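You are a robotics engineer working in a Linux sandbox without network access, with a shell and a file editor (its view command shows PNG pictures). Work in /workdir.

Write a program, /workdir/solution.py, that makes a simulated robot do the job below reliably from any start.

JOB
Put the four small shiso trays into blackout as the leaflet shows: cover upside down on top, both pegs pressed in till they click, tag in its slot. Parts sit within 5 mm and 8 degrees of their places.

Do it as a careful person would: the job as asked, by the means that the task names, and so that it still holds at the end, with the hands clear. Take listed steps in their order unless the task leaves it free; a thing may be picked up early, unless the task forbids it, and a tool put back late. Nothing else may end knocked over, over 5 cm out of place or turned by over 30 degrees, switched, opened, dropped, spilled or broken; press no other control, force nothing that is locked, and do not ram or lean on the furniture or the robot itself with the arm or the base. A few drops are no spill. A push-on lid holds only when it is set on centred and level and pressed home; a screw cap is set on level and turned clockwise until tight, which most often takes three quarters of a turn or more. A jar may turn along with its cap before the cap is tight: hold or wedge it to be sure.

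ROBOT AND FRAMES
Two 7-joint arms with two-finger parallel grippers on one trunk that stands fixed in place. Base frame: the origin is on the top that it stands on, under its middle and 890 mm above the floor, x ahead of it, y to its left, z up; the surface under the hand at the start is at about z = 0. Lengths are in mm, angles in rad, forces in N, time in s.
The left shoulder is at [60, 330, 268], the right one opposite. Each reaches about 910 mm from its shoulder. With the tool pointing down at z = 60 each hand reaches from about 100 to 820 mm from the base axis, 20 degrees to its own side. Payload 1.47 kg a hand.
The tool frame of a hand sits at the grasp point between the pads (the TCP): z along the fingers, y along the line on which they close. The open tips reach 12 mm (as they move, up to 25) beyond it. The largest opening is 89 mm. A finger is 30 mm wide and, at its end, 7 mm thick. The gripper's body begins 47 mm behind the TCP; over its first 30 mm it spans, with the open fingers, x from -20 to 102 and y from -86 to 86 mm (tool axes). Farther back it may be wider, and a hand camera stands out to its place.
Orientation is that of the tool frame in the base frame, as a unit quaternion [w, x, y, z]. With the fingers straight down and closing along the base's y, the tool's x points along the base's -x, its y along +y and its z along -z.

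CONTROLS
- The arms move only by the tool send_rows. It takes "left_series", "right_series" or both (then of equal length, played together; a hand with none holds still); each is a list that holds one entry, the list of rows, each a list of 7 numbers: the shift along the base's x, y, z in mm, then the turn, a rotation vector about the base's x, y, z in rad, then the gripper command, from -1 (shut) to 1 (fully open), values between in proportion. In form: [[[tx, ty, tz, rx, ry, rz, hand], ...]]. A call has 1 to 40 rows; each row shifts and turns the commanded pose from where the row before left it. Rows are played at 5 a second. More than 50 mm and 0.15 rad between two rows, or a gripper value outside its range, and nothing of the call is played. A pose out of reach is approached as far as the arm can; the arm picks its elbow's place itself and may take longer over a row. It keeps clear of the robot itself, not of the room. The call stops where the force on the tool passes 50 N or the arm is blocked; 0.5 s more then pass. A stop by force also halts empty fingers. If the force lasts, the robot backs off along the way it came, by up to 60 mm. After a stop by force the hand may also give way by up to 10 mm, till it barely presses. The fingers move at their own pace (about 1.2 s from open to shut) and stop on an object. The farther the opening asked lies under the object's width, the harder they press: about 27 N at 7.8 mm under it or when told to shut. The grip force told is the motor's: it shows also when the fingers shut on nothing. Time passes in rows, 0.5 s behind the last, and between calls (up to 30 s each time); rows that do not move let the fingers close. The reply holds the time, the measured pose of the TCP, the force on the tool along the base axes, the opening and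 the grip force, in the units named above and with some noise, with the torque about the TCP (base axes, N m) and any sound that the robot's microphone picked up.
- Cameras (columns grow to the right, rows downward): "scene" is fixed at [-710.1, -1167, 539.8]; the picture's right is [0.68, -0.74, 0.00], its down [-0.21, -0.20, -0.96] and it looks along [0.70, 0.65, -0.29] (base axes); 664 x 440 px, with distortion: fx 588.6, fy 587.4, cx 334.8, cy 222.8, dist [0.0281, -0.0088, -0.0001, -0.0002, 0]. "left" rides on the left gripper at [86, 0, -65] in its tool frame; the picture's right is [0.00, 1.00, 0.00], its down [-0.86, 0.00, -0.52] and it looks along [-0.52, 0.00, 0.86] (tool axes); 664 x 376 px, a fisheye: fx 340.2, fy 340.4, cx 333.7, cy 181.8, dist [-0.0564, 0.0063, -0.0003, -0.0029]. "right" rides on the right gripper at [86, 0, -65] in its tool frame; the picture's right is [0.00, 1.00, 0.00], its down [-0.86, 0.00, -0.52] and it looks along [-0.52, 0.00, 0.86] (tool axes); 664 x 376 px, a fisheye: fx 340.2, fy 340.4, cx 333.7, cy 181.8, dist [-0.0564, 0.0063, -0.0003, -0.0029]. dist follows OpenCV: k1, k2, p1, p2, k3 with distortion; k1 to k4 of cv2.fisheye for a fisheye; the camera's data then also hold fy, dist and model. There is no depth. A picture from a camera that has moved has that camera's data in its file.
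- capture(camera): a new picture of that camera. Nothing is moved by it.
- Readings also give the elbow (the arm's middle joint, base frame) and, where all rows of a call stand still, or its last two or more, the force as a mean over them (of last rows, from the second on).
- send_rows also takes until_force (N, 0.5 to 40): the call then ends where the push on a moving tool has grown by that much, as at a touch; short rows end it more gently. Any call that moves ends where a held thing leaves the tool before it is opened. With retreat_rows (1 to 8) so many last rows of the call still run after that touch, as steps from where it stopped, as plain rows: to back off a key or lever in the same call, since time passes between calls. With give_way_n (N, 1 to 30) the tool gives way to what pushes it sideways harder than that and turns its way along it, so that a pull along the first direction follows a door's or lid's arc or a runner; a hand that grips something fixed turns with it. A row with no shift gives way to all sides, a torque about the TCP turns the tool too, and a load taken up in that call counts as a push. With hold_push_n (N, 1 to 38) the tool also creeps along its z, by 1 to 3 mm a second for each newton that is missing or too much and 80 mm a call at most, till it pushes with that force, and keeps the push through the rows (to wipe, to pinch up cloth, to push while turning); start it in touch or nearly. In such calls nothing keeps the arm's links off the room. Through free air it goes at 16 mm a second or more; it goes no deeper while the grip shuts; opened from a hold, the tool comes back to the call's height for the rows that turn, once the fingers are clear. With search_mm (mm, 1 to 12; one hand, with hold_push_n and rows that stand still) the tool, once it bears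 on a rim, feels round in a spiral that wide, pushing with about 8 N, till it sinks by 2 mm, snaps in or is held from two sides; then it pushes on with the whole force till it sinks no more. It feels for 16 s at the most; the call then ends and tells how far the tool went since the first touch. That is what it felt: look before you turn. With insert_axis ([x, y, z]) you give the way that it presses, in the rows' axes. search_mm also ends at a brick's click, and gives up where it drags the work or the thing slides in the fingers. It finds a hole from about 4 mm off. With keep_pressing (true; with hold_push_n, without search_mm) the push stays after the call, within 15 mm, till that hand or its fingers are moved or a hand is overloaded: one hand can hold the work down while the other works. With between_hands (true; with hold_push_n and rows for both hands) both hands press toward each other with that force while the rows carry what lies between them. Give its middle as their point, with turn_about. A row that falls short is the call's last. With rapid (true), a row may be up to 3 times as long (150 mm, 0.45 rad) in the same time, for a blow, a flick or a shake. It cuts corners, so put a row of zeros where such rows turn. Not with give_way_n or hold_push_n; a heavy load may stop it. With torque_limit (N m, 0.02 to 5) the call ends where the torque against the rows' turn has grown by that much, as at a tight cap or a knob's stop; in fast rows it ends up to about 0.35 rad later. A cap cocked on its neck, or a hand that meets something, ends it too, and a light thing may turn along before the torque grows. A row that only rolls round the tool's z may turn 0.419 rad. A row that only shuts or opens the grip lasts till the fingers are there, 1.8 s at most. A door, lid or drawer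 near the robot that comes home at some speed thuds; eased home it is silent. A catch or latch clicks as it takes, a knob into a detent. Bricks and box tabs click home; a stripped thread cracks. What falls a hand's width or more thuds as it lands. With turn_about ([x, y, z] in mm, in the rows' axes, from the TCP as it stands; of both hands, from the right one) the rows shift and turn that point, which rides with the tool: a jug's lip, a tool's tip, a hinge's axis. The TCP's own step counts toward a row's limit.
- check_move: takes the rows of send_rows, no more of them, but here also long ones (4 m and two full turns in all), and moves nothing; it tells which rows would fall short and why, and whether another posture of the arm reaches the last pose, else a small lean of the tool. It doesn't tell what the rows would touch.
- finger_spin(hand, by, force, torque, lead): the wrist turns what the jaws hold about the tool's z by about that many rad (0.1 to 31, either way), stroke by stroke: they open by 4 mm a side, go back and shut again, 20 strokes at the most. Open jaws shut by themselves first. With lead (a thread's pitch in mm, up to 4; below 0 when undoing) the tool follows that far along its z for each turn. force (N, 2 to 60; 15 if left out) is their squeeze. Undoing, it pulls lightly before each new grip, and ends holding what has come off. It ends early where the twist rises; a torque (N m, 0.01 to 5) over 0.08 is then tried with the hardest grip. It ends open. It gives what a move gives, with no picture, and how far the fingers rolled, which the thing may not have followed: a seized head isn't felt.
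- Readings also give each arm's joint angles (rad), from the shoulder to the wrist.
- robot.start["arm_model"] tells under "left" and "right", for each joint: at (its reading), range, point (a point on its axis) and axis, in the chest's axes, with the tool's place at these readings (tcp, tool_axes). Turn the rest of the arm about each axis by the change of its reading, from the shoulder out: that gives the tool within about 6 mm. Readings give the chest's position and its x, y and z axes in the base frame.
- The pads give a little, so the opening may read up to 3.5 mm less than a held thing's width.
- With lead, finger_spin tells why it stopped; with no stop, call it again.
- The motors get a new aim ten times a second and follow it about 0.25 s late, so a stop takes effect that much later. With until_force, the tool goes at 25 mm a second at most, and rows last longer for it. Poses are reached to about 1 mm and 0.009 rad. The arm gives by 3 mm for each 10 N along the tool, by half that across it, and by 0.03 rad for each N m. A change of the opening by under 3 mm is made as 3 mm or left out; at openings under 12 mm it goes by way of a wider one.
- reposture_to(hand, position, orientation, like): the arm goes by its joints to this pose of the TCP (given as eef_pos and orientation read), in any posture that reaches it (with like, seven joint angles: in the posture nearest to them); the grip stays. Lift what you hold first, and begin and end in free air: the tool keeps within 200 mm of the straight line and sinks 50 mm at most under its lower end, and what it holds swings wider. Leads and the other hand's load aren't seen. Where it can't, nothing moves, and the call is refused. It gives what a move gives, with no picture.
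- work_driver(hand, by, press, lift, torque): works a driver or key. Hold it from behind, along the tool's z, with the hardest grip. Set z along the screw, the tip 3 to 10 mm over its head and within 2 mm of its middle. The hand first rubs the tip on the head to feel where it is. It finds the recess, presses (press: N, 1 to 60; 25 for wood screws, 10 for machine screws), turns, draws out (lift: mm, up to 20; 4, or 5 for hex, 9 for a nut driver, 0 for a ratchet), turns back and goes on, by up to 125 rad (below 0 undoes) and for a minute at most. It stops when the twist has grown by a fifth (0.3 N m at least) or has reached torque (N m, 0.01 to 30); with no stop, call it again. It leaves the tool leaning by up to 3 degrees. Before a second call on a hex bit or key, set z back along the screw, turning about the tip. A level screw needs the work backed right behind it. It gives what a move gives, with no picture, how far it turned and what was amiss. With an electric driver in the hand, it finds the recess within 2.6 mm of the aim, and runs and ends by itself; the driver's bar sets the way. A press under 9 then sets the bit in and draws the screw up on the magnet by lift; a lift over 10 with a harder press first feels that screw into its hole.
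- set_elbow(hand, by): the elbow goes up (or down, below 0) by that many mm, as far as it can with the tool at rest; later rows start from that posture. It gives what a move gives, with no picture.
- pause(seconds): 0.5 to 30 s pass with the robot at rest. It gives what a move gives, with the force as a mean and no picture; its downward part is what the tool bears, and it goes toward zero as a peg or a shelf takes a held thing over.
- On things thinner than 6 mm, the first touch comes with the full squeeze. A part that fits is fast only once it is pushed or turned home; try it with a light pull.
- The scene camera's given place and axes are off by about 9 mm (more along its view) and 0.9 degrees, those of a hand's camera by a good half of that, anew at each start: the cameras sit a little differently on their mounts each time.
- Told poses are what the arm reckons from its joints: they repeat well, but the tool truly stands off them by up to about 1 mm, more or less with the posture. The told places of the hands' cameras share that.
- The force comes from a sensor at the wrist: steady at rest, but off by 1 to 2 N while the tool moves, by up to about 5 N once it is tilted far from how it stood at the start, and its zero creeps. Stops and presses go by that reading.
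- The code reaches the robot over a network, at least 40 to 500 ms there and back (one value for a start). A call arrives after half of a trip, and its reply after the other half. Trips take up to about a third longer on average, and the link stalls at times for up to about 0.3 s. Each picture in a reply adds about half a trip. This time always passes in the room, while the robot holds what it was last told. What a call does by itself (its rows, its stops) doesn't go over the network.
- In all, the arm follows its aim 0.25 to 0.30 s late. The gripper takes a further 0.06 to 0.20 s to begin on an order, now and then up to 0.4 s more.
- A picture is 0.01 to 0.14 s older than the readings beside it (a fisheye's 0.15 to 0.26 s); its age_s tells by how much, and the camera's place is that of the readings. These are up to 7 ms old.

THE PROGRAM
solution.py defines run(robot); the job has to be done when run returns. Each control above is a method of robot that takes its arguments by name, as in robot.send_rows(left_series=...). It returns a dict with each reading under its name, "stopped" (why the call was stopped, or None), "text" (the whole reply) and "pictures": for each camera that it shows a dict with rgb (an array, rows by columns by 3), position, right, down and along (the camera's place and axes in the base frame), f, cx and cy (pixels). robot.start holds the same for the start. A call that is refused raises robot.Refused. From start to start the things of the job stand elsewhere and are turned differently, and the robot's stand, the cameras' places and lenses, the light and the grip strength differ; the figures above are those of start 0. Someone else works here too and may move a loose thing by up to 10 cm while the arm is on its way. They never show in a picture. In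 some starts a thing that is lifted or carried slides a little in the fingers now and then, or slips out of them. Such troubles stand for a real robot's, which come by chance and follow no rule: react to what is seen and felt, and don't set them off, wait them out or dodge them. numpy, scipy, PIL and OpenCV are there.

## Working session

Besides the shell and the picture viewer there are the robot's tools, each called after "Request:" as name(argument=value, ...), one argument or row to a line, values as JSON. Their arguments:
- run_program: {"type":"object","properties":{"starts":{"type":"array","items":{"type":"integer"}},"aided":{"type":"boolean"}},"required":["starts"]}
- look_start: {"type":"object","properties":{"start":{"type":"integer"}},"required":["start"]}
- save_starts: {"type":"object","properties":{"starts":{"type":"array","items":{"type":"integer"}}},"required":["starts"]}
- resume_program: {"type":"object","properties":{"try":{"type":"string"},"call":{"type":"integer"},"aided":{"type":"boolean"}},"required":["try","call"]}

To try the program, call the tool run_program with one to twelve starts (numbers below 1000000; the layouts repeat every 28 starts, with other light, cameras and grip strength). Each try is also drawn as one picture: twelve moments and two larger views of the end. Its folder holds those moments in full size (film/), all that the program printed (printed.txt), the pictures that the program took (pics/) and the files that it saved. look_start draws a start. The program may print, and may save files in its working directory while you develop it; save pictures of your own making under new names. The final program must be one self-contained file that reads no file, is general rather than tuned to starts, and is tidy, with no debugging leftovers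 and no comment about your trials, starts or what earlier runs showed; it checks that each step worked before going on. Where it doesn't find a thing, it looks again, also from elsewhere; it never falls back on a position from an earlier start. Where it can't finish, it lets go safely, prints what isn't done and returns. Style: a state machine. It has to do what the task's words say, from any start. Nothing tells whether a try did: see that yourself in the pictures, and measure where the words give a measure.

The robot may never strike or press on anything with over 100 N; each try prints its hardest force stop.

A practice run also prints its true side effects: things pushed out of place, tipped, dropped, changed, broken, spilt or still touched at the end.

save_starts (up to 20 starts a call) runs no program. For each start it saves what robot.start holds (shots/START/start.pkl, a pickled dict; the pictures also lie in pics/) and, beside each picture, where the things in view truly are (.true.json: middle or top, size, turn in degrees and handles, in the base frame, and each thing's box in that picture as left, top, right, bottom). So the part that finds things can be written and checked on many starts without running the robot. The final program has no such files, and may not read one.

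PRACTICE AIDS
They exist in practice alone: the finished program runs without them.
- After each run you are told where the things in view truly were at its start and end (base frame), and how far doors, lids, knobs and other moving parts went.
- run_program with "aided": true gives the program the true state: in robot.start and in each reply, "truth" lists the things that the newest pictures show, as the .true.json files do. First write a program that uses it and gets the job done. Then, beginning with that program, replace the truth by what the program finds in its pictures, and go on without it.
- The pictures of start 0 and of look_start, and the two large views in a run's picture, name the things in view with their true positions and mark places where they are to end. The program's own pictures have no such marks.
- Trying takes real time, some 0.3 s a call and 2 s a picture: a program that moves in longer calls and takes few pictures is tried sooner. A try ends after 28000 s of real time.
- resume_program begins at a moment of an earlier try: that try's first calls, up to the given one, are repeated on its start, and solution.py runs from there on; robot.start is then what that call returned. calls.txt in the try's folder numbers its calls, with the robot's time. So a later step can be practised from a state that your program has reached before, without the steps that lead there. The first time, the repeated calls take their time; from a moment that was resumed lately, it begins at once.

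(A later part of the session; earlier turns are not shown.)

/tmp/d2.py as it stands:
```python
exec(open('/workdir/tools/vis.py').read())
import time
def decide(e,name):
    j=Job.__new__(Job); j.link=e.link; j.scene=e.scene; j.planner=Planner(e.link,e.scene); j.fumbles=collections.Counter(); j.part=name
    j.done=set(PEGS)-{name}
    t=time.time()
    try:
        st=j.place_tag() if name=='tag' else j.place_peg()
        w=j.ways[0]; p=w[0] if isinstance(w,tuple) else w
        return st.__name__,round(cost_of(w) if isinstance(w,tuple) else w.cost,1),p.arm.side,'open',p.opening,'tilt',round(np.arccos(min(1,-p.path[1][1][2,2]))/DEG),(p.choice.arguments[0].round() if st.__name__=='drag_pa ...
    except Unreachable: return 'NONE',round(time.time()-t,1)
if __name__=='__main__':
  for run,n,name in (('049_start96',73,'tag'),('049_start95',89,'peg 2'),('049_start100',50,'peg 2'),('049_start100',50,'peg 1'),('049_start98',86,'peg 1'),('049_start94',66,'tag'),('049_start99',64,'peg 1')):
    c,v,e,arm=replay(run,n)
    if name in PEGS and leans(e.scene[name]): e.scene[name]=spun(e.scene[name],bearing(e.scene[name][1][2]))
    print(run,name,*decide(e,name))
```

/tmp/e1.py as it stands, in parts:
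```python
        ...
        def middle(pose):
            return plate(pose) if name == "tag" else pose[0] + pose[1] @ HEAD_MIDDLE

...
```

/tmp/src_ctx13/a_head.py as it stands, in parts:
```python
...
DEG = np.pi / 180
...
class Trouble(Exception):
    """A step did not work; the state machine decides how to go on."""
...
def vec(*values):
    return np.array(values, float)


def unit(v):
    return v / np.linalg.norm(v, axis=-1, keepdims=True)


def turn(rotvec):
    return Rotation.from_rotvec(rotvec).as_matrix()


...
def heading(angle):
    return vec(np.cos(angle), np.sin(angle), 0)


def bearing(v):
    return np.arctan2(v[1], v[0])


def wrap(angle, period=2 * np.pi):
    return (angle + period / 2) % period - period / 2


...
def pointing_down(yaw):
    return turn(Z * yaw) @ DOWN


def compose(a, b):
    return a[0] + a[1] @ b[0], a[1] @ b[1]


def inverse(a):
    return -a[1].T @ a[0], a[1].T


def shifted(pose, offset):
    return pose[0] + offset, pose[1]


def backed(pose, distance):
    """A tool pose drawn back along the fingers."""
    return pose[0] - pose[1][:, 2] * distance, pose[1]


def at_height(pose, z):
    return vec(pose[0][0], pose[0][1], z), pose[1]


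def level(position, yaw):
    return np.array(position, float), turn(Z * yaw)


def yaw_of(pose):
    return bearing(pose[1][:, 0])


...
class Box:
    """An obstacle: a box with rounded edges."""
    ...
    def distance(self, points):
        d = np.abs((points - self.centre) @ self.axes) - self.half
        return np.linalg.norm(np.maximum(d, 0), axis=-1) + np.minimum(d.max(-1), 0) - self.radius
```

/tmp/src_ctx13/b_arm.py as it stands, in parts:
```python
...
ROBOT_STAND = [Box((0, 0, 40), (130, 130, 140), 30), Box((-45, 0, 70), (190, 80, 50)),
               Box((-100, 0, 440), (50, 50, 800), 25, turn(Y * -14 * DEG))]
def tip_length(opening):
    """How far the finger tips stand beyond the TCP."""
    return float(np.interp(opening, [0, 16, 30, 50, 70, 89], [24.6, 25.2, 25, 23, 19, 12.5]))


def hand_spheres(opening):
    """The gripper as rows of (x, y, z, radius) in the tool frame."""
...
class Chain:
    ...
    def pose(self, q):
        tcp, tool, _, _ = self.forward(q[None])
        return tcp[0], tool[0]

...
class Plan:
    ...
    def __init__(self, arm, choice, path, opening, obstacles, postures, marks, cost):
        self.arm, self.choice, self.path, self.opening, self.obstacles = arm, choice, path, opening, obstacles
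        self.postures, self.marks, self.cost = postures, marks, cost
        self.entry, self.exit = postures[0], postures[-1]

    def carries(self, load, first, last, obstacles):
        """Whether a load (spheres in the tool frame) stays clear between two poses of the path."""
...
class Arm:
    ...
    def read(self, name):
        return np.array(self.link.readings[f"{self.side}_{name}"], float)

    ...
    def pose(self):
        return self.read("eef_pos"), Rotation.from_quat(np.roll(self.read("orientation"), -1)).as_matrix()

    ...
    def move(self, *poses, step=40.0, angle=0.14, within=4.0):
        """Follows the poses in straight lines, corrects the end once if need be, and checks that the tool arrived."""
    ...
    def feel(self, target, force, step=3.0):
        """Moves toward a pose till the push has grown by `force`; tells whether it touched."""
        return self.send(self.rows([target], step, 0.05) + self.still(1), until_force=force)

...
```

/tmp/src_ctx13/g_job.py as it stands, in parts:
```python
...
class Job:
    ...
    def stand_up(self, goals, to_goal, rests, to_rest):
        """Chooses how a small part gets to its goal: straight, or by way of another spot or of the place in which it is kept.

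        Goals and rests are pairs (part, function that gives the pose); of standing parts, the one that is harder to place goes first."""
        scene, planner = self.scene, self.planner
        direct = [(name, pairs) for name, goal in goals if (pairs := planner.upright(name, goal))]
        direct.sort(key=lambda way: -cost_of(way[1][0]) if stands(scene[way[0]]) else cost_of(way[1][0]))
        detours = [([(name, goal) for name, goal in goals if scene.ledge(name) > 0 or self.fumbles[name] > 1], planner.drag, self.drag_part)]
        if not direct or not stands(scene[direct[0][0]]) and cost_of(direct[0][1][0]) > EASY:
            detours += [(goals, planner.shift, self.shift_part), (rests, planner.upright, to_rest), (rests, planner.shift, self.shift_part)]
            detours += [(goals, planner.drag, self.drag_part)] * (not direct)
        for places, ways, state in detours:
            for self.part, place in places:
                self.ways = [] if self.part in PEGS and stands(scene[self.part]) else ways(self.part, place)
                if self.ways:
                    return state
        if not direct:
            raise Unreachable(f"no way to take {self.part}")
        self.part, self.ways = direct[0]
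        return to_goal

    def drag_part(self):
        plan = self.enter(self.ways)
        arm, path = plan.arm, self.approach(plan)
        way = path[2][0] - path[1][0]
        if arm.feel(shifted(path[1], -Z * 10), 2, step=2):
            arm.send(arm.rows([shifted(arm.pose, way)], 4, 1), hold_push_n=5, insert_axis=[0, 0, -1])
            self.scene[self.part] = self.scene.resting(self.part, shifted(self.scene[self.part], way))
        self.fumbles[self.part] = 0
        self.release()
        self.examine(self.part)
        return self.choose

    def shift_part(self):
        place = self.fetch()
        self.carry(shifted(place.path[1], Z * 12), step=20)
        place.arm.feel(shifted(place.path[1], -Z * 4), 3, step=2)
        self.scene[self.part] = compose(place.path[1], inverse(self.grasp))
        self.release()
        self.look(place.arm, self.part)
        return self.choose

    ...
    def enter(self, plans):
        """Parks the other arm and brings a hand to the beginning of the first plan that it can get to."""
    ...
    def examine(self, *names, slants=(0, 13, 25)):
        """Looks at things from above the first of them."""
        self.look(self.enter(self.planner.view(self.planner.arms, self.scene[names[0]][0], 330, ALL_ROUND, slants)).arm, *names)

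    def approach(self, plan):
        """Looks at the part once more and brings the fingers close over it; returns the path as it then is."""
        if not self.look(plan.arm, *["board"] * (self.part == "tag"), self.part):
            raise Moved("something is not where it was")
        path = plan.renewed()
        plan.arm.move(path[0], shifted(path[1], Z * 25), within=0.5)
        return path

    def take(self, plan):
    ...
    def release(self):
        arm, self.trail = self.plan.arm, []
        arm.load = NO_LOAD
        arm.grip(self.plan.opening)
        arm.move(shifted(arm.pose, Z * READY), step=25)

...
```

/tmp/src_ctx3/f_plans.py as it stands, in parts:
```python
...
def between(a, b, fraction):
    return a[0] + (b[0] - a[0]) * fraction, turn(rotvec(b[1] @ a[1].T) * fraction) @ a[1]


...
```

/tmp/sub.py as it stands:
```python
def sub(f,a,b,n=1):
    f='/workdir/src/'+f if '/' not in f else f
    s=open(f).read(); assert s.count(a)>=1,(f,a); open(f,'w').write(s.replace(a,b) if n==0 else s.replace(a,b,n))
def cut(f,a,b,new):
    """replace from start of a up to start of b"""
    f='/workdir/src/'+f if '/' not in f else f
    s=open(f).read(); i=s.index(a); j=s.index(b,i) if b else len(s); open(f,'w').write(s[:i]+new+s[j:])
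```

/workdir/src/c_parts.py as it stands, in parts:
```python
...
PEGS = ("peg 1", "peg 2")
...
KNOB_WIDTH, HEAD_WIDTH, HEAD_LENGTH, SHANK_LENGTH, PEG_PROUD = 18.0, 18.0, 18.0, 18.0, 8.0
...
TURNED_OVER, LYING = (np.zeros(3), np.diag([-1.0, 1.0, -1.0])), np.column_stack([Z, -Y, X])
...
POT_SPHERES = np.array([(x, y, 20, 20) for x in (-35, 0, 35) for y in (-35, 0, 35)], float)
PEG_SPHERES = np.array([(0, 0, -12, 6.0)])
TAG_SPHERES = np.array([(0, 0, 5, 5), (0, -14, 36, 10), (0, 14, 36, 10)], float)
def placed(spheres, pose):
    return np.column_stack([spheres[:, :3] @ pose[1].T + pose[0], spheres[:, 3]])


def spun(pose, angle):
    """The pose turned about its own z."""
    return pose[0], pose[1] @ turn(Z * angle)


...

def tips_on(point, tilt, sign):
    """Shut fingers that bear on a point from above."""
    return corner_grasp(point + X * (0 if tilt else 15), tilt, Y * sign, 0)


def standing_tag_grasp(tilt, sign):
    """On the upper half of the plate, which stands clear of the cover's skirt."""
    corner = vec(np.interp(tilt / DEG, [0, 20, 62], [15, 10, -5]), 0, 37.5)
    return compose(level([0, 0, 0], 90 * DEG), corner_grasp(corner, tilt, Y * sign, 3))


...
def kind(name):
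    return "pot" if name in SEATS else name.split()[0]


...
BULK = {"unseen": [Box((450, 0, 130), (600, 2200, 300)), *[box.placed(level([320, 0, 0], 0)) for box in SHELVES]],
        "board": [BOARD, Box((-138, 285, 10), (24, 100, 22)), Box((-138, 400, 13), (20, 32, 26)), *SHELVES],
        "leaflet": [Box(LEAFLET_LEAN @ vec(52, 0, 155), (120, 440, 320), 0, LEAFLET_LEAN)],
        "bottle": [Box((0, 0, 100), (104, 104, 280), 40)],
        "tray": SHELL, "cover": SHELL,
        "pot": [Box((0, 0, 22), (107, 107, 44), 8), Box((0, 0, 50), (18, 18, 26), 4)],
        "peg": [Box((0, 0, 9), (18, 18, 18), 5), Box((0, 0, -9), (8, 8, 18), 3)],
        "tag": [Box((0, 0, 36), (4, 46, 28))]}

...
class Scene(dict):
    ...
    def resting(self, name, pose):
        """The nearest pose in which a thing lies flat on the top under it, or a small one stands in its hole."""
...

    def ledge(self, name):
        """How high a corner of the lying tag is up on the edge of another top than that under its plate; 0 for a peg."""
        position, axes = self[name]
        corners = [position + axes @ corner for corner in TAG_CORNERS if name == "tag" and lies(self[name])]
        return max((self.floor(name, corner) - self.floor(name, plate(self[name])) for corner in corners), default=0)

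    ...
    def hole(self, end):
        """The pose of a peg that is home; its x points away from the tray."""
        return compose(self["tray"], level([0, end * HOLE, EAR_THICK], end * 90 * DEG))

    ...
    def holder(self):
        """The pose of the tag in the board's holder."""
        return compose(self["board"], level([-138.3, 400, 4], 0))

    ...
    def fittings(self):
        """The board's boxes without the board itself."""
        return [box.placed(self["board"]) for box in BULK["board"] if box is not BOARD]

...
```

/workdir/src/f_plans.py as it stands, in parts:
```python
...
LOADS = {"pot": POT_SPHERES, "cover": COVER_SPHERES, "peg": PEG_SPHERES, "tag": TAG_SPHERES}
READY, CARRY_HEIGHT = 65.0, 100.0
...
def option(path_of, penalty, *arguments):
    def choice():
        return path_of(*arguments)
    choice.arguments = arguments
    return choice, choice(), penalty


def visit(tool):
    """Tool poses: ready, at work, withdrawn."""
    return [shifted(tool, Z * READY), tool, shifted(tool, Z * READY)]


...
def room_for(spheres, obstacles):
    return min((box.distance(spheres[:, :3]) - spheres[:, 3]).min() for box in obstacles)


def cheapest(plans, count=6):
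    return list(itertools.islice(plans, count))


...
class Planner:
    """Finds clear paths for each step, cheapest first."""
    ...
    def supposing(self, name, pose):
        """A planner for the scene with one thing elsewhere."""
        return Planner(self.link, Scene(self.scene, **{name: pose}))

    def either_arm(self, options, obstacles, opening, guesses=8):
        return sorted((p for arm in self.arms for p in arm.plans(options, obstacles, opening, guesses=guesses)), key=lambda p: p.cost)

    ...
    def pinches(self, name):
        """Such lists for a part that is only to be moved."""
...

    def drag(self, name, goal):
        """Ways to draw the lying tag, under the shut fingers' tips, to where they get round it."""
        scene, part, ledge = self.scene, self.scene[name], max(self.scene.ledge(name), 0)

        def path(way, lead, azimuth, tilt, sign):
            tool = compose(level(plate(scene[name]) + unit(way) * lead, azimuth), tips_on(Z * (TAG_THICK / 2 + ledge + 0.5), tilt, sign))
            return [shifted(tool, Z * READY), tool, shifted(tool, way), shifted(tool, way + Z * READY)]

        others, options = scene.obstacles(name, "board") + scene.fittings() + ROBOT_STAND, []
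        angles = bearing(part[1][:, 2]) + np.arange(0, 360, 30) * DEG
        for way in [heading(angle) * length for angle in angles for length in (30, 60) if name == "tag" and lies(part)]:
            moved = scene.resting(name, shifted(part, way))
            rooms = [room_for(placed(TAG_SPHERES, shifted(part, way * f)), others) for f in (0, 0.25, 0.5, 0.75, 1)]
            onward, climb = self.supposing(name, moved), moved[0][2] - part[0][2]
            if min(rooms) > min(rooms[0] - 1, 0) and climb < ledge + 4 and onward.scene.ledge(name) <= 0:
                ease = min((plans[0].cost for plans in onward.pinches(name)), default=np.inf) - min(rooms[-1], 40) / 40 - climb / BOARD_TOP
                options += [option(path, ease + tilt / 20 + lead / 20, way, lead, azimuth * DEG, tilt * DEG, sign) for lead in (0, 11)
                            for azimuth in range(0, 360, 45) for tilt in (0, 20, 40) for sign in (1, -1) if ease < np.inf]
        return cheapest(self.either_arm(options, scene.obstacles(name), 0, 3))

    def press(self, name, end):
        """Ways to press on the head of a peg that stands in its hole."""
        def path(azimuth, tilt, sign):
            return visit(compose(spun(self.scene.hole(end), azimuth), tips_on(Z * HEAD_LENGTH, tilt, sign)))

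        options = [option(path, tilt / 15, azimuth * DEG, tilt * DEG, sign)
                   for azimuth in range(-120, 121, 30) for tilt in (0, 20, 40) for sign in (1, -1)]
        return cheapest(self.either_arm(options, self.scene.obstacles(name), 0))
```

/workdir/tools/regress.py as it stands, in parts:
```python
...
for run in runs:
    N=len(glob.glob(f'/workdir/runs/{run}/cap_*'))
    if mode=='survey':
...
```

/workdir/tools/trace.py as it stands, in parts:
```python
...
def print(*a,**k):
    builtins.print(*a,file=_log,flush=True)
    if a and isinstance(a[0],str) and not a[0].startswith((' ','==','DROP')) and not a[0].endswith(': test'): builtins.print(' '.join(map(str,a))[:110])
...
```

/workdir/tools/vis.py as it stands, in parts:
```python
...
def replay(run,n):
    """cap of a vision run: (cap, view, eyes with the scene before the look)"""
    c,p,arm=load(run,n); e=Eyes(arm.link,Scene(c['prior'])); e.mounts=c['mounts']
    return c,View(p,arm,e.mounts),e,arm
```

```bash
sleep 200; cat /tmp/o1.txt | grep -v "peg_to_tray" | cut -c1-190; cat /workdir/tools/trace.py | head -70
```

```text
044_start66 lies [254.  17.  17.] board [-71. 217.   9.] tray [  87. -195.  -31.] -89 room 51 shift_part 2.2 right open 26.0 tilt 0  1.3
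044_start58 lies [192.   5.  17.] board [-128.  145.    9.] tray [ 144. -123.  -31.] -10 room 16 shift_part 2.5 left open 26.0 tilt 0  1.5
049_start99 lies [250. 142.  17.] board [-72. 335.   9.] tray [  86. -316.  -31.] -169 room 33 shift_part 2.1 right open 26.0 tilt 0  1.6
044_start65 lies [270. -44.  17.] board [-56. 156.   9.] tray [  70. -136.  -31.] -176 room 17 shift_part 2.0 right open 44.0 tilt 0  1.0
044_start66 lies [359. -62.  17.] board [ 34. 138.   9.] tray [ -19. -117.  -31.] 3 room 1 NONE 9.7
049_start96 lies [269.  26.  17.] board [-45. 151.   9.] tray [150. -41. -31.] 9 room 28 shift_part 1.5 right open 44.0 tilt 0  1.0
049_start99 lies [331.  44.  17.] board [ 10. 238.   9.] tray [   5. -218.  -31.] -60 room 59 shift_part 2.3 left open 26.0 tilt 0  1.5
049_start96 lies [225. 123.  17.] board [-91. 247.   9.] tray [252.  -6. -31.] 143 room 17 shift_part 2.4 right open 26.0 tilt 0  1.6
044_start64 lies [115.   8.   9.] board [-204.  242.    1.] tray [ 218. -222.  -39.] 73 room 42 shift_part 1.9 right open 44.0 tilt 0  1.1
049_start94 lies [348. -51.  17.] board [ 22. 150.   9.] tray [  -8. -129.  -31.] -145 room 7 NONE 9.8
044_start67 lies [ 91. 123.   9.] board [-235.  322.    1.] tray [ 248. -301.  -39.] 94 room 59 shift_part 2.1 right open 26.0 tilt 0  1.0
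044_start58 odd [124. 161.  18.] board [-199.  300.   10.] tray [ 214. -278.  -30.] 0 room 40 shift_part 1.4 right open 26.0 tilt 25  4.1
044_start56 lies [247.   9.  17.] board [-73. 220.   9.] tray [  89. -202.  -31.] -110 room 46 shift_part 2.4 left open 26.0 tilt 0  1.1
044_start57 odd [140.  24.  18.] board [-186.  224.   10.] tray [ 201. -204.  -30.] 0 room 29 shift_part 1.7 right open 26.0 tilt 25  3.9
044_start64 lies [300.  -8.  17.] board [-18. 226.   9.] tray [  33. -206.  -31.] -134 room 56 shift_part 2.2 right open 26.0 tilt 0  1.4
044_start61 lies [232.   9.  17.] board [-93. 209.   9.] tray [-101.  206.  -31.] 180 room 25 shift_part 3.0 right open 26.0 tilt 0  0.9
049_start95 lies [199.   1.  17.] board [-126.  202.    9.] tray [ 141. -181.  -31.] 78 room 13 shift_part 2.2 left open 26.0 tilt 0  1.3
049_start99 lies [394. -84.  97.] board [ 73. 110.  89.] tray [-58. -90.  49.] 14 room 0 shift_part 2.2 left open 26.0 tilt 0  1.4
044_start61 lies [216.   2.  17.] board [-110.  202.    9.] tray [-117.  198.  -31.] -30 room 22 shift_part 3.1 right open 26.0 tilt 0  0.9
049_start98 lies [330.  56.  17.] board [  5. 206.   9.] tray [   9. -185.  -31.] -104 room 29 shift_part 2.0 right open 26.0 tilt 0  1.1
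044_start61 lies [213. -88.  17.] board [-113.  112.    9.] tray [-113.  108.  -31.] 96 room 0 shift_part 3.4 right open 31.07082975400839 tilt 0  4.9
049_start95 lies [289.   7.  17.] board [-36. 207.   9.] tray [  51. -187.  -31.] 130 room 45 shift_part 2.2 left open 26.0 tilt 0  1.4
044_start62 lies [401. -28.  17.] board [75. 71.  9.] tray [  50. -125.  -31.] 153 room 1 NONE 10.0
044_start67 lies [227.   7.  17.] board [-99. 207.   9.] tray [ 114. -184.  -31.] -75 room 23 shift_part 2.4 right open 26.0 tilt 0  1.2
044_start62 odd [121. 229.  18.] board [-205.  328.   10.] tray [371.  78. -30.] 0 room 47 shift_part 1.4 right open 26.0 tilt 45  3.8
044_start59 lies [220. 165.  17.] board [-106.  366.    9.] tray [ 122. -345.  -31.] -164 room 15 shift_part 1.9 right open 44.0 tilt 0  1.1
049_start98 odd [156. -86.  18.] board [-170.   64.   10.] tray [185. -45. -30.] 0 room 61 shift_part 1.8 left open 26.0 tilt 25  4.4
044_start65 lies [464.  -8.  17.] board [138. 193.   9.] tray [-124. -172.  -31.] -179 room 16 shift_part 2.2 left open 26.0 tilt 0  1.1
049_start94 lies [315. -51.  17.] board [-11. 149.   9.] tray [  25. -128.  -31.] -72 room 0 NONE 9.5
044_start60 odd [155.  37.  18.] board [-169.  137.   10.] tray [-125. -146.  -30.] 0 room 24 shift_part 2.2 right open 26.0 tilt 25  3.7
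049_start95 lies [ 239. -136.   97.] board [-86.  65.  89.] tray [101. -44.  49.] -96 room 1 shift_part 2.2 left open 26.0 tilt 0  1.2
044_start57 lies [277.  -1.  17.] board [-49. 199.   9.] tray [  64. -179.  -31.] -105 room 43 shift_part 2.2 right open 26.0 tilt 0  1.3
049_start98 lies [295.  67.  17.] board [-31. 217.   9.] tray [  45. -197.  -31.] -47 room 46 shift_part 2.0 right open 26.0 tilt 0  1.5
049_start95 lies [ 34. -94.   9.] board [-291.  107.    1.] tray [306. -86. -39.] 61 room 10 NONE 8.8
049_start99 lies [377. 128.  17.] board [ 55. 322.   9.] tray [ -41. -302.  -31.] 123 room 140 shift_part 2.0 left open 26.0 tilt 0  1.5
044_start67 lies [252.   7.  17.] board [-74. 207.   9.] tray [  89. -183.  -31.] -120 room 49 shift_part 2.4 left open 26.0 tilt 0  1.2
044_start59 odd [126.  50.  18.] board [-200.  251.   10.] tray [ 215. -229.  -30.] 0 room 41 shift_part 1.8 right open 26.0 tilt 25  3.8
044_start59 lies [352. -54.  17.] board [ 26. 147.   9.] tray [ -10. -126.  -31.] 28 room 9 NONE 9.6
044_start58 lies [286.  -2.  17.] board [-35. 140.   9.] tray [  50. -118.  -31.] -175 room 1 NONE 9.6
044_start60 lies [178.  -8.  17.] board [-146.   92.    9.] tray [ -77. -130.  -31.] 12 room 2 NONE 9.5
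044_start66 lies [233.  30.  17.] board [-92. 230.   9.] tray [ 107. -208.  -31.] -51 room 22 shift_part 2.4 right open 26.0 tilt 0  1.6
044_start56 lies [184.   3.  17.] board [-136.  214.    9.] tray [ 151. -196.  -31.] 96 room 0 shift_part 2.1 right open 26.0 tilt 0  1.1
044_start58 lies [198. 337.   9.] board [-128.  477.    1.] tray [ 144. -455.  -39.] 77 room 12 NONE 6.8
049_start96 lies [281.  38.  17.] board [-33. 163.   9.] tray [161. -54. -31.] -15 room 35 shift_part 1.6 right open 44.0 tilt 0  1.0
049_start99 lies [196. -97.  17.] board [-125.   96.    9.] tray [140. -77. -31.] 82 room 19 shift_part 2.6 left open 44.0 tilt 0  0.8

import builtins
_log=open('log.txt','w')
def print(*a,**k):
    builtins.print(*a,file=_log,flush=True)
    if a and isinstance(a[0],str) and not a[0].startswith((' ','==','DROP')) and not a[0].endswith(': test'): builtins.print(' '.join(map(str,a))[:110])
def traced(job):
    link=job.link; oc=link.call; cpu=[time.process_time()]
    def call(name,**k):
        h=k.get('hand') or ('left' if 'left_series' in k else 'right'); arm=link.arms[h]; q0=arm.posture; t0=link.readings['t']+time.process_time()-cpu[0]
        try: return oc(name,**k)
        except Unreachable as e:
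            print('      REFUSED',name,h,q0,k.get('like') and np.array(k['like']),e); name='pause'; raise
        finally:
            r=link.readings; cpu[0]=time.process_time()
            extra=[l.replace("the force on the tool changed by as much as was asked; the commanded pose now lies on the row's line, as far along as the tool got",'TOUCH') for l in r['text'].split('\n') if not l.startswith(('left_','right_','t:','chest','left joints','right joints','stops so far','head pan'))]
            if name=='reposture_to': print('      GLIDE',h,round(r['t']-t0,2),round(np.abs(arm.posture-q0).max(),2),round(np.abs(arm.posture-k['like']).max(),2),q0.round(2).tolist(),arm.posture.round(2).tolist())
            if name!='pause' and (extra or 'until_force' in k or name=='send_rows' and np.abs(arm.force).max()>5):
                print('     ',name,h,k.get('until_force',''),r['t'],r[h+'_eef_pos'],'F',r[h+'_wrist_force'],'w',r[h+'_gripper_width'],extra)
    link.call=call
    for nm in ('survey','calibrate','seat_pot','check_pots','lay_cover','shift_cover','place_peg','shift_part','place_tag','peg_to_rack','peg_to_tray','press_peg','insert_tag','check_all','recover','seek','gauge_hang','find_again','drag_part'):
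        def wrap_(f,nm=nm):
            def g(*a,**k):
                print('==',nm,job.part,link.readings['t'],*([a[0][0]] if nm in('seek',) else []))
                r=f(*a,**k)
                if nm=='gauge_hang': print('    hang',r)
                return r
            g.__name__=nm; return g
        if hasattr(job,nm): setattr(job,nm,wrap_(getattr(job,nm)))
    oe=job.enter
    def enter(plans):
        p=oe(plans); print('   plan',p.arm.side,round(p.cost,1),'tilt',round(np.arccos(min(1,-p.path[min(1,len(p.path)-1)][1][2,2]))/DEG),'args',[np.round(np.array(a,float),2).tolist() for b in getattr(p.choice,'arguments',()) for a in (b[:10]+b[11:] if isinstance(b,Flip) else [b[0]] if isinstance(b,tuple) else [b])]); return p
    job.enter=enter
    return job
def run(robot):
    traced(Job(robot)).run()
```

```bash
cd /workdir; tail -1 /tmp/o1.txt; grep -n "tips_on\|drag_part\|fumbles\|ledge\|TAG_CORNERS" src/*.py tools/*.py | cut -c1-150; python3 - <<'E'
exec(open('/tmp/sub.py').read())
cut('c_parts.py','def tips_on(','def standing_tag_grasp','''def tips_on(point, tilt, spin):
    """Shut fingers that lean by `tilt` toward +x, turned about their length by `spin`, with their lowest edge at a point."""
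    axes = turn(Y * tilt) @ pointing_down(spin)
    return point - axes @ vec(*np.sign(axes[2, :2].round(3)) * [-15, -7], tip_length(0)), axes


''')
sub('c_parts.py','PEG_SPHERES = np.array([(0, 0, -12, 6.0)])','PEG_SPHERES = np.array([(0, 0, -12, 6.0), (0, 0, 9, 9)])')
sub('c_parts.py','"tag": [Box((0, 0, 36), (4, 46, 28))]}','"tag": [Box((0, 0, 36), (4, 46, 28)), Box((0, 0, 11), (4, 10, 22))]}')
cut('f_plans.py','    def drag(self','    def press(self','''    def shoves(self, name, way):
        """Options for the shut fingers' tips to come from behind a small part and push it along a way."""
        scene, hand, ahead = self.scene, hand_spheres(0), unit(way)
        obstacles, own = scene.obstacles(name), [box.placed(scene[name]) for box in BULK[kind(name)]]
        floor = max(scene.floor(name, scene.middle(name) + ahead * along) for along in (-45, -20, 0))
        backs, options = np.arange(63, -9, -3), []

        def path(offset, azimuth, tilt, spin):
            first = compose(at_height(level(scene.middle(name) + offset, azimuth), floor + 1), tips_on(Z * 0, tilt, spin))
            return [backed(first, READY), first, shifted(first, way), backed(shifted(first, way), READY)]

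        leans = [(bearing(way), 0)] + list(itertools.product(bearing(way) + np.arange(0, 360, 45) * DEG, vec(25, 45, 60) * DEG))
        for side, (azimuth, tilt), spin in itertools.product((0, -7, 7), leans, np.arange(4) * 90 * DEG):
            offset = np.cross(Z, ahead) * side
            spheres = placed(hand, path(offset, azimuth, tilt, spin)[1])
            gaps = np.min([box.distance(spheres[:, :3] - backs[:, None, None] * ahead) - spheres[:, 3] for box in own], (0, 2))
            offset -= ahead * backs[np.argmax(gaps[1:] < 3)]
            if gaps[0] > 3 > 0 > gaps.min() and room_for(placed(hand, path(offset, azimuth, tilt, spin)[1]), obstacles) > 0:
                options.append(option(path, tilt + abs(side) / 10 + abs(np.cos(azimuth + spin - bearing(way))) / 2, offset, azimuth, tilt, spin))
        return options

    def push(self, name, goal):
        """Ways to push a small part out to where the fingers get round it."""
        scene, part, ways = self.scene, self.scene[name], []
        others = scene.obstacles(name, "board") + scene.fittings() + ROBOT_STAND
        for angle, length in itertools.product(yaw_of(scene["tray"]) + np.arange(0, 360, 15) * DEG, (45, 90, 150)):
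            way = heading(angle) * length
            rooms = [room_for(placed(LOADS[kind(name)], shifted(part, way * f)), others) for f in np.linspace(0, 1, 7)]
            onward = self.supposing(name, scene.resting(name, shifted(part, way * (1 - 6 / length))))
            if min(rooms) > min(rooms[0], 0) - 3 and onward.scene.ledge(name) <= 0:
                ways.append((length / 100 - min(rooms[-1], 40) / 20, way, onward))
        for _, way, onward in sorted(ways, key=lambda way: way[0]):
            plans = cheapest(self.either_arm(self.shoves(name, way), scene.obstacles(name), 0, 4))
            if plans and onward.pinches(name):
                return plans
        return []

''')
sub('f_plans.py','''        def path(azimuth, tilt, sign):
            return visit(compose(spun(self.scene.hole(end), azimuth), tips_on(Z * HEAD_LENGTH, tilt, sign)))

        options = [option(path, tilt / 15, azimuth * DEG, tilt * DEG, sign)
                   for azimuth in range(-120, 121, 30) for tilt in (0, 20, 40) for sign in (1, -1)]''','''        def path(azimuth, tilt, spin):
            return visit(compose(spun(self.scene.hole(end), azimuth), tips_on(Z * HEAD_LENGTH, tilt, spin)))

        options = [option(path, tilt / 15, azimuth * DEG, tilt * DEG, spin)
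                   for azimuth in range(-120, 121, 30) for tilt in (0, 20, 40) for spin in (0, np.pi)]''')
sub('c_parts.py','''    def ledge(self, name):''','''    def middle(self, name):
        """About where the weight of a peg or the tag acts."""
        return self[name][0] + self[name][1][:, 2] * (33 if name == "tag" else 6)

    def ledge(self, name):''')
sub('b_arm.py','''        self.entry, self.exit = postures[0], postures[-1]
''','''        self.entry, self.exit = postures[0], postures[-1]
        self.retreat = path[-1][0] - path[-2][0] if len(path) > 1 else np.zeros(3)
''')
cut('g_job.py','    def drag_part(self','    def shift_part','''    def push_part(self):
        plan = self.enter(self.ways)
        arm, path = plan.arm, self.approach(plan)
        lift = Z * (arm.pose[0][2] - path[1][0][2] + 0.8) if arm.feel(shifted(path[1], -Z * 3), 2, step=2) else Z * 0
        if lift[2] < 4:
            arm.move(shifted(path[1], lift), within=0.5)
            arm.feel(shifted(path[2], lift), 6, step=5)
            self.scene[self.part] = self.scene.resting(self.part, shifted(self.scene[self.part], arm.pose[0] - path[1][0]))
        self.fumbles[self.part] = 0
        self.release()
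        self.examine(self.part)
        return self.choose

''')
sub('g_job.py','planner.drag, self.drag_part','planner.push, self.push_part',0)
sub('g_job.py','''        plan.arm.move(path[0], shifted(path[1], Z * 25), within=0.5)
        return path
''','''        near = between(path[1], path[0], 25 / READY)
        plan.arm.move(path[0])
        if plan.arm.feel(near, 6, step=5):
            self.lost.add(self.part)
            raise Trouble(f"the fingers met something above {self.part}")
        plan.arm.move(near, within=0.5)
        return path
''')
sub('g_job.py','arm.move(shifted(arm.pose, Z * READY), step=25)','arm.move(shifted(arm.pose, self.plan.retreat), step=25)')
sub('/workdir/tools/trace.py','drag_part','push_part')
sub('/tmp/d2.py',"(p.choice.arguments[0].round() if st.__name__=='drag_part' else '')","(((p.path[2][0]-p.path[1][0]).round(),round(p.choice.arguments[3]/DEG)) if st.__name__=='push_part' else '')")
E
grep -n "READY" src/f_plans.py | head -20; tools/mk.sh tools/trace.py tools/trace_eyes.py; (timeout 900 python3 /tmp/d3.py peg 1 100 > /tmp/o1.txt 2>&1 &) ; timeout 500 python3 /tmp/d2.py
```

```text
Counter({'shift_part': 36, 'peg_to_tray': 34, 'NONE': 9})
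src/c_parts.py:19:TAG_CORNERS = [vec(0, y, z) for y in (-23, 0, 23) for z in (STEM_LENGTH, 50)] + [Z * 0]
src/c_parts.py:94:def tips_on(point, tilt, sign):
src/c_parts.py:205:    def ledge(self, name):
src/c_parts.py:208:        corners = [position + axes @ corner for corner in TAG_CORNERS if name == "tag" and lies(self[name])]
src/f_plans.py:355:        scene, part, ledge = self.scene, self.scene[name], max(self.scene.ledge(name), 0)
src/f_plans.py:358:            tool = compose(level(plate(scene[name]) + unit(way) * lead, azimuth), tips_on(Z * (TAG_THICK / 2 + ledge + 0.5), tilt, 
src/f_plans.py:367:            if min(rooms) > min(rooms[0] - 1, 0) and climb < ledge + 4 and onward.scene.ledge(name) <= 0:
src/f_plans.py:376:            return visit(compose(spun(self.scene.hole(end), azimuth), tips_on(Z * HEAD_LENGTH, tilt, sign)))
src/g_job.py:20:        self.tries, self.fumbles, self.views = collections.Counter(), collections.Counter(), []
src/g_job.py:184:        detours = [([(name, goal) for name, goal in goals if scene.ledge(name) > 0 or self.fumbles[name] > 1], planner.drag, self.dra
src/g_job.py:187:            detours += [(goals, planner.drag, self.drag_part)] * (not direct)
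src/g_job.py:198:    def drag_part(self):
src/g_job.py:205:        self.fumbles[self.part] = 0
src/g_job.py:369:            self.fumbles[self.part] += 1
tools/trace.py:21:    for nm in ('survey','calibrate','seat_pot','check_pots','lay_cover','shift_cover','place_peg','shift_part','place_tag','peg_to_r
10:READY, CARRY_HEIGHT = 65.0, 100.0
32:    return [shifted(tool, Z * READY), tool, shifted(tool, Z * READY)]
39:    return [shifted(first, Z * READY), first, up, shifted(between(up, over, 0.5), X * detour), over, last, shifted(last, Z * READY)]
99:    return [shifted(poses[0], Z * READY), *poses, shifted(poses[-1], Z * READY)]
362:            return [backed(first, READY), first, shifted(first, way), backed(shifted(first, way), READY)]
049_start96 tag shift_part 0.8 left open 14.0 tilt 30  4.3
049_start95 peg 2 shift_part 1.6 right open 26.0 tilt 45  3.9
049_start100 peg 2 shift_part 2.1 right open 26.0 tilt 25  3.7
049_start100 peg 1 shift_part 1.6 left open 44.0 tilt 0  1.0
049_start98 peg 1 shift_part 2.4 right open 26.0 tilt 25  0.9
049_start94 tag push_part 2.9 right open 0 tilt 45 (array([-32., -32.,   0.]), 0) 4.4
049_start99 peg 1 NONE 57.0
```

```bash
cd /workdir; cat > /tmp/d4.py <<'E'
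exec(open('/tmp/d2.py').read().split("if __name__")[0])
import sys
run,n,name=sys.argv[1],int(sys.argv[2]),sys.argv[3]
c,v,e,arm=replay(run,n); s=e.scene
if name in PEGS and leans(s[name]): s[name]=spun(s[name],bearing(s[name][1][2]))
pose=s[name]
print(pose[0].round(),pose[1].round(2),'board',compose(inverse(s['board']),pose)[0].round(),'tray',compose(inverse(s['tray']),pose)[0].round())
P=Planner(e.link,s); t=time.time()
pk=P.pinches(name); print('pinches',len(pk),[round(p[0].cost,1) for p in pk],time.time()-t)
print(*decide(e,name))
E
python3 /tmp/d4.py 049_start99 64 "peg 1"; sleep 200; grep -v "peg_to_tray\|shift_part" /tmp/o1.txt
```

```text
[ 39. -48.   9.] [[ 0.   -0.57  0.82]
 [-0.   -0.82 -0.57]
 [ 1.    0.   -0.  ]] board [-282.  143.    1.] tray [ 296. -125.  -39.]
pinches 0 [] 3.094468593597412
NONE 57.8
044_start66 lies [359. -62.  17.] board [ 34. 138.   9.] tray [ -19. -117.  -31.] 3 room 1 NONE 18.1
049_start94 lies [348. -51.  17.] board [ 22. 150.   9.] tray [  -8. -129.  -31.] -145 room 7 NONE 18.4
044_start62 lies [401. -28.  17.] board [75. 71.  9.] tray [  50. -125.  -31.] 153 room 1 NONE 21.0
049_start94 lies [315. -51.  17.] board [-11. 149.   9.] tray [  25. -128.  -31.] -72 room 0 NONE 19.1
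049_start95 lies [ 34. -94.   9.] board [-291.  107.    1.] tray [306. -86. -39.] 61 room 10 push_part 3.5 right open 0 tilt 45 (array([-32., -32.,   0.]), 270) 10.6
044_start59 lies [352. -54.  17.] board [ 26. 147.   9.] tray [ -10. -126.  -31.] 28 room 9 NONE 21.3
044_start58 lies [286.  -2.  17.] board [-35. 140.   9.] tray [  50. -118.  -31.] -175 room 1 NONE 23.0
044_start60 lies [178.  -8.  17.] board [-146.   92.    9.] tray [ -77. -130.  -31.] 12 room 2 push_part 3.5 right open 0 tilt 25 (array([-13.,  89.,   0.]), 90) 13.1
044_start58 lies [198. 337.   9.] board [-128.  477.    1.] tray [ 144. -455.  -39.] 77 room 12 NONE 33.1
```

```bash
cd /workdir; cat > /tmp/d5.py <<'E'
exec(open('/tmp/d2.py').read().split("if __name__")[0])
import sys
CASES=[('044_start66',(-19,-117),3),('049_start94',(-8,-129),-145),('044_start62',(50,-125),153),('049_start94',(25,-128),-72),('044_start59',(-10,-126),28),('044_start58',(50,-118),-175)]
def case(k):
    run,xy,b=CASES[k]; n=len(glob.glob(f'/workdir/runs/{run}/cap_*'))
    c,v,e,arm=replay(run,n); s=e.scene
    s['peg 2']=s.hole(1); s['tag']=s.holder()
    s['peg 1']=s.resting('peg 1',(s['tray'][0]+s['tray'][1]@vec(*xy,0),turn(Z*b*DEG)@LYING))
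    return e,s
if __name__=='__main__':
  for k in range(len(CASES)):
    e,s=case(k); P=Planner(e.link,s); name='peg 1'; part=s[name]
    others = s.obstacles(name, "board") + s.fittings() + ROBOT_STAND
    print(CASES[k])
    for angle, length in itertools.product(np.arange(0, 360, 15) * DEG, (45, 90,150)):
        way = heading(angle+yaw_of(s['tray'])) * length
        rooms = [room_for(placed(LOADS[kind(name)], shifted(part, way * f)), others) for f in np.linspace(0, 1, 7)]
        if min(rooms) > min(rooms[0], 0) - 3:
            o=P.shoves(name,way)
            if o: print('  ',round(angle/DEG),length,round(rooms[-1]),len(o),len(P.either_arm(o,s.obstacles(name),0,4)),sorted({(round(wrap(x[0].arguments[1]-yaw_of(s['tray']))/DEG),round(x[0].arguments[2]/DEG),round(x[0].arguments[3]/DEG)) for x in o})[:8])
E
timeout 560 python3 /tmp/d5.py
```

```text
('044_start66', (-19, -117), 3)
   0 45 1 2 0 [(-90, 45, 90), (-90, 45, 270)]
   0 90 1 2 0 [(-90, 45, 90), (-90, 45, 270)]
   0 150 11 2 0 [(-90, 45, 90), (-90, 45, 270)]
('049_start94', (-8, -129), -145)
   0 45 7 10 0 [(-135, 45, 90), (-135, 45, 270), (-135, 60, 0), (-90, 25, 90), (-90, 25, 270), (-90, 45, 90), (-90, 45, 270), (-90, 60, 0)]
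   0 90 7 10 0 [(-135, 45, 90), (-135, 45, 270), (-135, 60, 0), (-90, 25, 90), (-90, 25, 270), (-90, 45, 90), (-90, 45, 270), (-90, 60, 0)]
   0 150 24 10 0 [(-135, 45, 90), (-135, 45, 270), (-135, 60, 0), (-90, 25, 90), (-90, 25, 270), (-90, 45, 90), (-90, 45, 270), (-90, 60, 0)]
   180 45 7 9 0 [(-90, 25, 90), (-90, 25, 270), (-90, 45, 90), (-90, 45, 270), (-45, 45, 90), (-45, 45, 270), (-45, 60, 0)]
   180 90 7 9 0 [(-90, 25, 90), (-90, 25, 270), (-90, 45, 90), (-90, 45, 270), (-45, 45, 90), (-45, 45, 270), (-45, 60, 0)]
   195 45 17 2 0 [(-75, 45, 90), (-75, 45, 270)]
   195 90 25 2 0 [(-75, 45, 90), (-75, 45, 270)]
   345 45 17 2 0 [(-105, 45, 90), (-105, 45, 270)]
   345 90 25 2 0 [(-105, 45, 90), (-105, 45, 270)]
   345 150 36 2 0 [(-105, 45, 90), (-105, 45, 270)]
('044_start62', (50, -125), 153)
   180 45 2 7 3 [(-135, 45, 270), (-90, 25, 90), (-90, 25, 270), (-90, 45, 90), (-45, 45, 90), (-45, 45, 270)]
   180 90 2 7 0 [(-135, 45, 270), (-90, 25, 90), (-90, 25, 270), (-90, 45, 90), (-45, 45, 90), (-45, 45, 270)]
   180 150 2 7 0 [(-135, 45, 270), (-90, 25, 90), (-90, 25, 270), (-90, 45, 90), (-45, 45, 90), (-45, 45, 270)]
('049_start94', (25, -128), -72)
   180 45 3 9 0 [(-135, 45, 270), (-90, 25, 90), (-90, 25, 270), (-90, 45, 90), (-90, 45, 270), (-45, 45, 90), (-45, 45, 270)]
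   180 90 3 9 0 [(-135, 45, 270), (-90, 25, 90), (-90, 25, 270), (-90, 45, 90), (-90, 45, 270), (-45, 45, 90), (-45, 45, 270)]
   180 150 13 9 0 [(-135, 45, 270), (-90, 25, 90), (-90, 25, 270), (-90, 45, 90), (-90, 45, 270), (-45, 45, 90), (-45, 45, 270)]
('044_start59', (-10, -126), 28)
   0 45 7 24 0 [(-180, 25, 270), (-135, 25, 90), (-135, 25, 270), (-135, 45, 0), (-135, 45, 90), (-135, 45, 270), (-135, 60, 0), (-90, 25, 90)]
   0 90 7 24 0 [(-180, 25, 270), (-135, 25, 90), (-135, 25, 270), (-135, 45, 0), (-135, 45, 90), (-135, 45, 270), (-135, 60, 0), (-90, 25, 90)]
   0 150 18 24 0 [(-180, 25, 270), (-135, 25, 90), (-135, 25, 270), (-135, 45, 0), (-135, 45, 90), (-135, 45, 270), (-135, 60, 0), (-90, 25, 90)]
   180 45 7 2 0 [(-45, 45, 90), (-45, 45, 270)]
   180 90 7 2 0 [(-45, 45, 90), (-45, 45, 270)]
   195 45 18 2 0 [(-75, 45, 90), (-75, 45, 270)]
   195 90 26 2 0 [(-75, 45, 90), (-75, 45, 270)]
   345 45 18 4 0 [(-105, 45, 90), (-105, 45, 270), (-60, 45, 90), (-60, 45, 270)]
   345 90 26 4 0 [(-105, 45, 90), (-105, 45, 270), (-60, 45, 90), (-60, 45, 270)]
   345 150 38 4 0 [(-105, 45, 90), (-105, 45, 270), (-60, 45, 90), (-60, 45, 270)]
('044_start58', (50, -118), -175)
   180 45 0 2 5 [(-90, 45, 90), (-90, 45, 270)]
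   180 90 0 2 0 [(-90, 45, 90), (-90, 45, 270)]
   180 150 0 2 0 [(-90, 45, 90), (-90, 45, 270)]
```

```bash
cd /workdir; (timeout 570 python3 /tmp/d3.py tag 2 100 > /tmp/o2.txt 2>&1 &) ; timeout 570 python3 /tmp/d3.py tag 1 100 > /tmp/o1.txt 2>&1; sleep 5; cat /tmp/o1.txt /tmp/o2.txt | grep -v "insert_tag\|shift_part"; cat tools/exp_small.py
```

```text
044_start58 lies [ 111. -112.    2.] board [-207.   27.   -7.] tray [223.  -4. -46.] -10 room 61 push_part 2.3 right open 0 tilt 25 (array([-12., -43.,   0.]), 180) 1.7
049_start99 lies [178.  62.   2.] board [-144.  255.   -7.] tray [ 158. -236.  -46.] -169 room 5 push_part 2.1 left open 0 tilt 25 (array([-23., -87.,   0.]), 0) 1.5
044_start65 lies [ 176. -135.    2.] board [-150.   64.   -7.] tray [164. -45. -46.] -176 room 56 push_part 3.2 right open 0 tilt 25 (array([-22., -39.,   0.]), 0) 2.2
049_start99 lies [186. -94.  10.] board [-135.   99.    1.] tray [150. -80. -38.] -60 room 1 push_part 2.0 left open 0 tilt 25 (array([ 0., 90.,  0.]), 270) 6.1
044_start63 lies [156. 325.   2.] board [-163.  226.   -7.] tray [287.  45. -46.] 113 room 1 NONE 17.5
049_start95 lies [ 196. -139.    2.] board [-129.   62.   -6.] tray [144. -41. -46.] -179 room 39 push_part 3.8 left open 0 tilt 25 (array([ 12., -43.,   0.]), 0) 3.2
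044_start67 lies [198. 186.   2.] board [-128.  386.   -6.] tray [ 141. -363.  -46.] -170 room 5 NONE 12.2
044_start58 lies [170. 120.  30.] board [-152.  260.   22.] tray [ 167. -238.  -18.] 42 room 0 push_part 1.4 right open 0 tilt 0 (array([-90.,   2.,   0.]), 90) 2.6
044_start63 lies [201. 408.  30.] board [-120.  311.   22.] tray [358. -18. -18.] 153 room 0 push_part 2.2 left open 0 tilt 45 (array([-76.,  48.,   0.]), 90) 1.6
044_start61 lies [ 375. -140.   90.] board [50. 61. 82.] tray [52. 68. 42.] 90 room 0 push_part 1.2 right open 0 tilt 0 (array([29., 85.,  0.]), 90) 2.9
044_start65 lies [267. -75.   9.] board [-59. 125.   1.] tray [  73. -105.  -39.] 50 room 1 push_part 3.9 left open 0 tilt 45 (array([145.,  39.,   0.]), 270) 6.6
044_start65 lies [177. 141.   2.] board [-150.  340.   -7.] tray [ 163. -321.  -47.] 110 room 6 NONE 47.6
044_start57 lies [116. 113.   2.] board [-210.  313.   -7.] tray [ 224. -293.  -46.] 7 room 8 push_part 1.8 right open 0 tilt 25 (array([-24.,  87.,   0.]), 0) 3.1
044_start56 lies [ 161. -157.    2.] board [-159.   54.   -7.] tray [176. -36. -46.] 152 room 66 push_part 2.3 right open 0 tilt 25 (array([-22., -39.,   0.]), 180) 1.9
044_start64 lies [ 186. -129.    9.] board [-132.  105.    2.] tray [147. -85. -39.] -144 room 38 push_part 2.0 left open 0 tilt 25 (array([-45.,   0.,   0.]), 270) 1.2
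044_start67 lies [157. 178.   2.] board [-169.  378.   -6.] tray [ 182. -355.  -46.] -116 room 15 push_part 2.5 right open 0 tilt 25 (array([-23.,  39.,   0.]), 0) 2.2
049_start94 lies [179.  85.   2.] board [-146.  286.   -7.] tray [ 160. -265.  -46.] -151 room 5 push_part 1.7 right open 0 tilt 25 (array([-23., -87.,   0.]), 180) 1.8
044_start60 lies [148. 159.   2.] board [-176.  259.   -7.] tray [-247. -135.  -47.] -64 room 5 push_part 2.1 right open 0 tilt 25 (array([  7., -45.,   0.]), 180) 3.9
044_start58 lies [191. 189.   2.] board [-133.  329.   -7.] tray [ 148. -307.  -46.] -150 room 5 NONE 47.9
049_start99 lies [276. -10.  10.] board [-45. 183.   1.] tray [  60. -164.  -38.] -14 room 23 push_part 2.9 left open 0 tilt 45 (array([12., 43.,  0.]), 270) 2.4
049_start95 lies [ 210. -251.   10.] board [-115.  -51.    1.] tray [130.  71. -38.] -82 room 0 NONE 15.4
044_start64 lies [153. -67.   2.] board [-166.  167.   -6.] tray [ 181. -147.  -47.] 102 room 15 push_part 1.8 left open 0 tilt 25 (array([ 22., -39.,   0.]), 90) 1.8
044_start57 lies [ 199. -106.    9.] board [-127.   94.    1.] tray [142. -74. -38.] -175 room 35 push_part 1.6 left open 0 tilt 25 (array([-45.,  -0.,   0.]), 270) 1.4
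044_start65 lies [ 201. -107.    9.] board [-125.   92.    1.] tray [139. -73. -39.] 65 room 4 push_part 2.9 left open 0 tilt 25 (array([45., 78.,  0.]), 270) 4.3
049_start94 lies [ 229. -190.   10.] board [-97.  11.   1.] tray [111.  10. -38.] -126 room 2 push_part 3.6 left open 0 tilt 45 (array([  0., -90.,   0.]), 0) 12.1
049_start99 lies [228. 238.  10.] board [-95. 431.   1.] tray [ 108. -412.  -38.] 119 room 19 push_part 2.4 right open 0 tilt 25 (array([ 43., -12.,   0.]), 270) 1.5
049_start96 lies [177.  17.  10.] board [-137.  140.    1.] tray [151.  52. -38.] -4 room 14 push_part 4.1 left open 0 tilt 60 (array([-35.,  28.,   0.]), 0) 2.7
049_start96 lies [177.  85.  30.] board [-139.  208.   22.] tray [219.  46. -18.] 68 room 0 push_part 1.6 right open 0 tilt 25 (array([-89.,  14.,   0.]), 270) 2.7
044_start61 lies [397. -93.  10.] board [ 71. 108.   2.] tray [ 70. 116. -38.] 153 room 0 push_part 3.6 right open 0 tilt 45 (array([-142.,   49.,    0.]), 270) 7.2
044_start63 lies [336. 121.  90.] board [23. 27. 82.] tray [ 48. -86.  42.] 73 room 0 push_part 1.3 left open 0 tilt 25 (array([90., -3.,  0.]), 90) 2.6
044_start64 lies [ 150. -174.    2.] board [-168.   59.   -6.] tray [183. -39. -47.] 78 room 45 push_part 3.5 right open 0 tilt 25 (array([ 12., -43.,   0.]), 0) 3.1
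044_start66 lies [ 191. -124.    2.] board [-134.   76.   -7.] tray [149. -54. -47.] -142 room 44 NONE 34.2
049_start94 lies [ 198. -201.    2.] board [-127.   -1.   -7.] tray [142.  22. -46.] -178 room 37 NONE 28.5
044_start60 lies [277.  87.  10.] board [-47. 188.   1.] tray [-157.  -18.  -39.] -119 room 0 push_part 3.6 left open 0 tilt 45 (array([-89.,  10.,   0.]), 270) 4.6
044_start67 odd [208. -53.  31.] board [-117.  146.   23.] tray [ 132. -123.  -17.] -2 room 0 push_part 2.9 right open 0 tilt 25 (array([-90.,  -1.,   0.]), 270) 3.4
044_start64 lies [ 99. -64.   2.] board [-220.  169.   -6.] tray [ 235. -150.  -47.] -107 room 25 push_part 1.7 left open 0 tilt 25 (array([-23., -39.,   0.]), 0) 2.7
044_start67 lies [ 191. -143.   10.] board [-134.   56.    2.] tray [151. -34. -38.] 80 room 13 push_part 3.8 left open 0 tilt 45 (array([-32., -32.,   0.]), 270) 2.4
049_start96 lies [184.  19.   2.] board [-130.  142.   -7.] tray [152.  45. -46.] -163 room 18 NONE 23.6
044_start57 lies [196. 151.   2.] board [-130.  351.   -7.] tray [ 145. -331.  -47.] 160 room 6 NONE 23.0
044_start56 lies [132.  98.   2.] board [-188.  308.   -7.] tray [ 203. -291.  -46.] -68 room 5 push_part 1.4 left open 0 tilt 25 (array([-23., -87.,   0.]), 180) 2.2
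044_start63 lies [205. 414.   9.] board [-116.  317.    1.] tray [363. -23. -38.] -62 room 0 push_part 4.1 right open 0 tilt 45 (array([48., 76.,  0.]), 0) 4.5
044_start57 lies [184. 172.   2.] board [-141.  372.   -7.] tray [ 156. -352.  -47.] -172 room 13 push_part 2.1 right open 0 tilt 25 (array([ -38., -145.,    0.]), 180) 10.1
049_start99 lies [183. -72.  10.] board [-137.  120.    1.] tray [ 152. -102.  -38.] -107 room 30 push_part 1.6 left open 0 tilt 25 (array([-45.,   0.,   0.]), 90) 2.5
044_start57 odd [216. -48.  31.] board [-110.  152.   23.] tray [ 125. -132.  -17.] -111 room 13 push_part 2.6 right open 0 tilt 45 (array([-32., -32.,   0.]), 90) 4.1
044_start63 lies [138. 242.   9.] board [-179.  143.    1.] tray [210.  80. -38.] 54 room 29 push_part 2.2 left open 0 tilt 45 (array([-40., -21.,   0.]), 270) 8.1
044_start61 lies [339. -90.  10.] board [ 14. 111.   2.] tray [ 13. 115. -38.] 150 room 0 NONE 12.6

def run(robot):
    globals().update(MOST_TRIES=6,MOST_TROUBLES=60)
    job=traced(Job(robot)); oc=job.link.call; left={'peg 1':1,'peg 2':1,'tag':6}; st={}
    def call(name,**k):
        r=oc(name,**k)
        if name=='reposture_to' and job.trail and left.get(job.part):
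            rng=st.setdefault('rng',np.random.default_rng(int(abs(job.scene['tray'][0][1])*100)))
            if rng.uniform()<(0.55 if job.part=='tag' else 0.4):
                left[job.part]-=1; arm=job.plan.arm; arm.grip(arm.opening+8); job.link.rest(2); job.tries.clear()
                t=job.link.robot.capture(camera='scene')
                print('DROP',job.part,arm.pose[0].round().tolist(),[(t['centre'],t['yaw'],t['tilt']) for t in t.get('truth',[]) if ('crop tag' if job.part=='tag' else 'rim peg') in t['name']])
                raise Slipped('test')
        return r
    job.link.call=call
    job.run()
```

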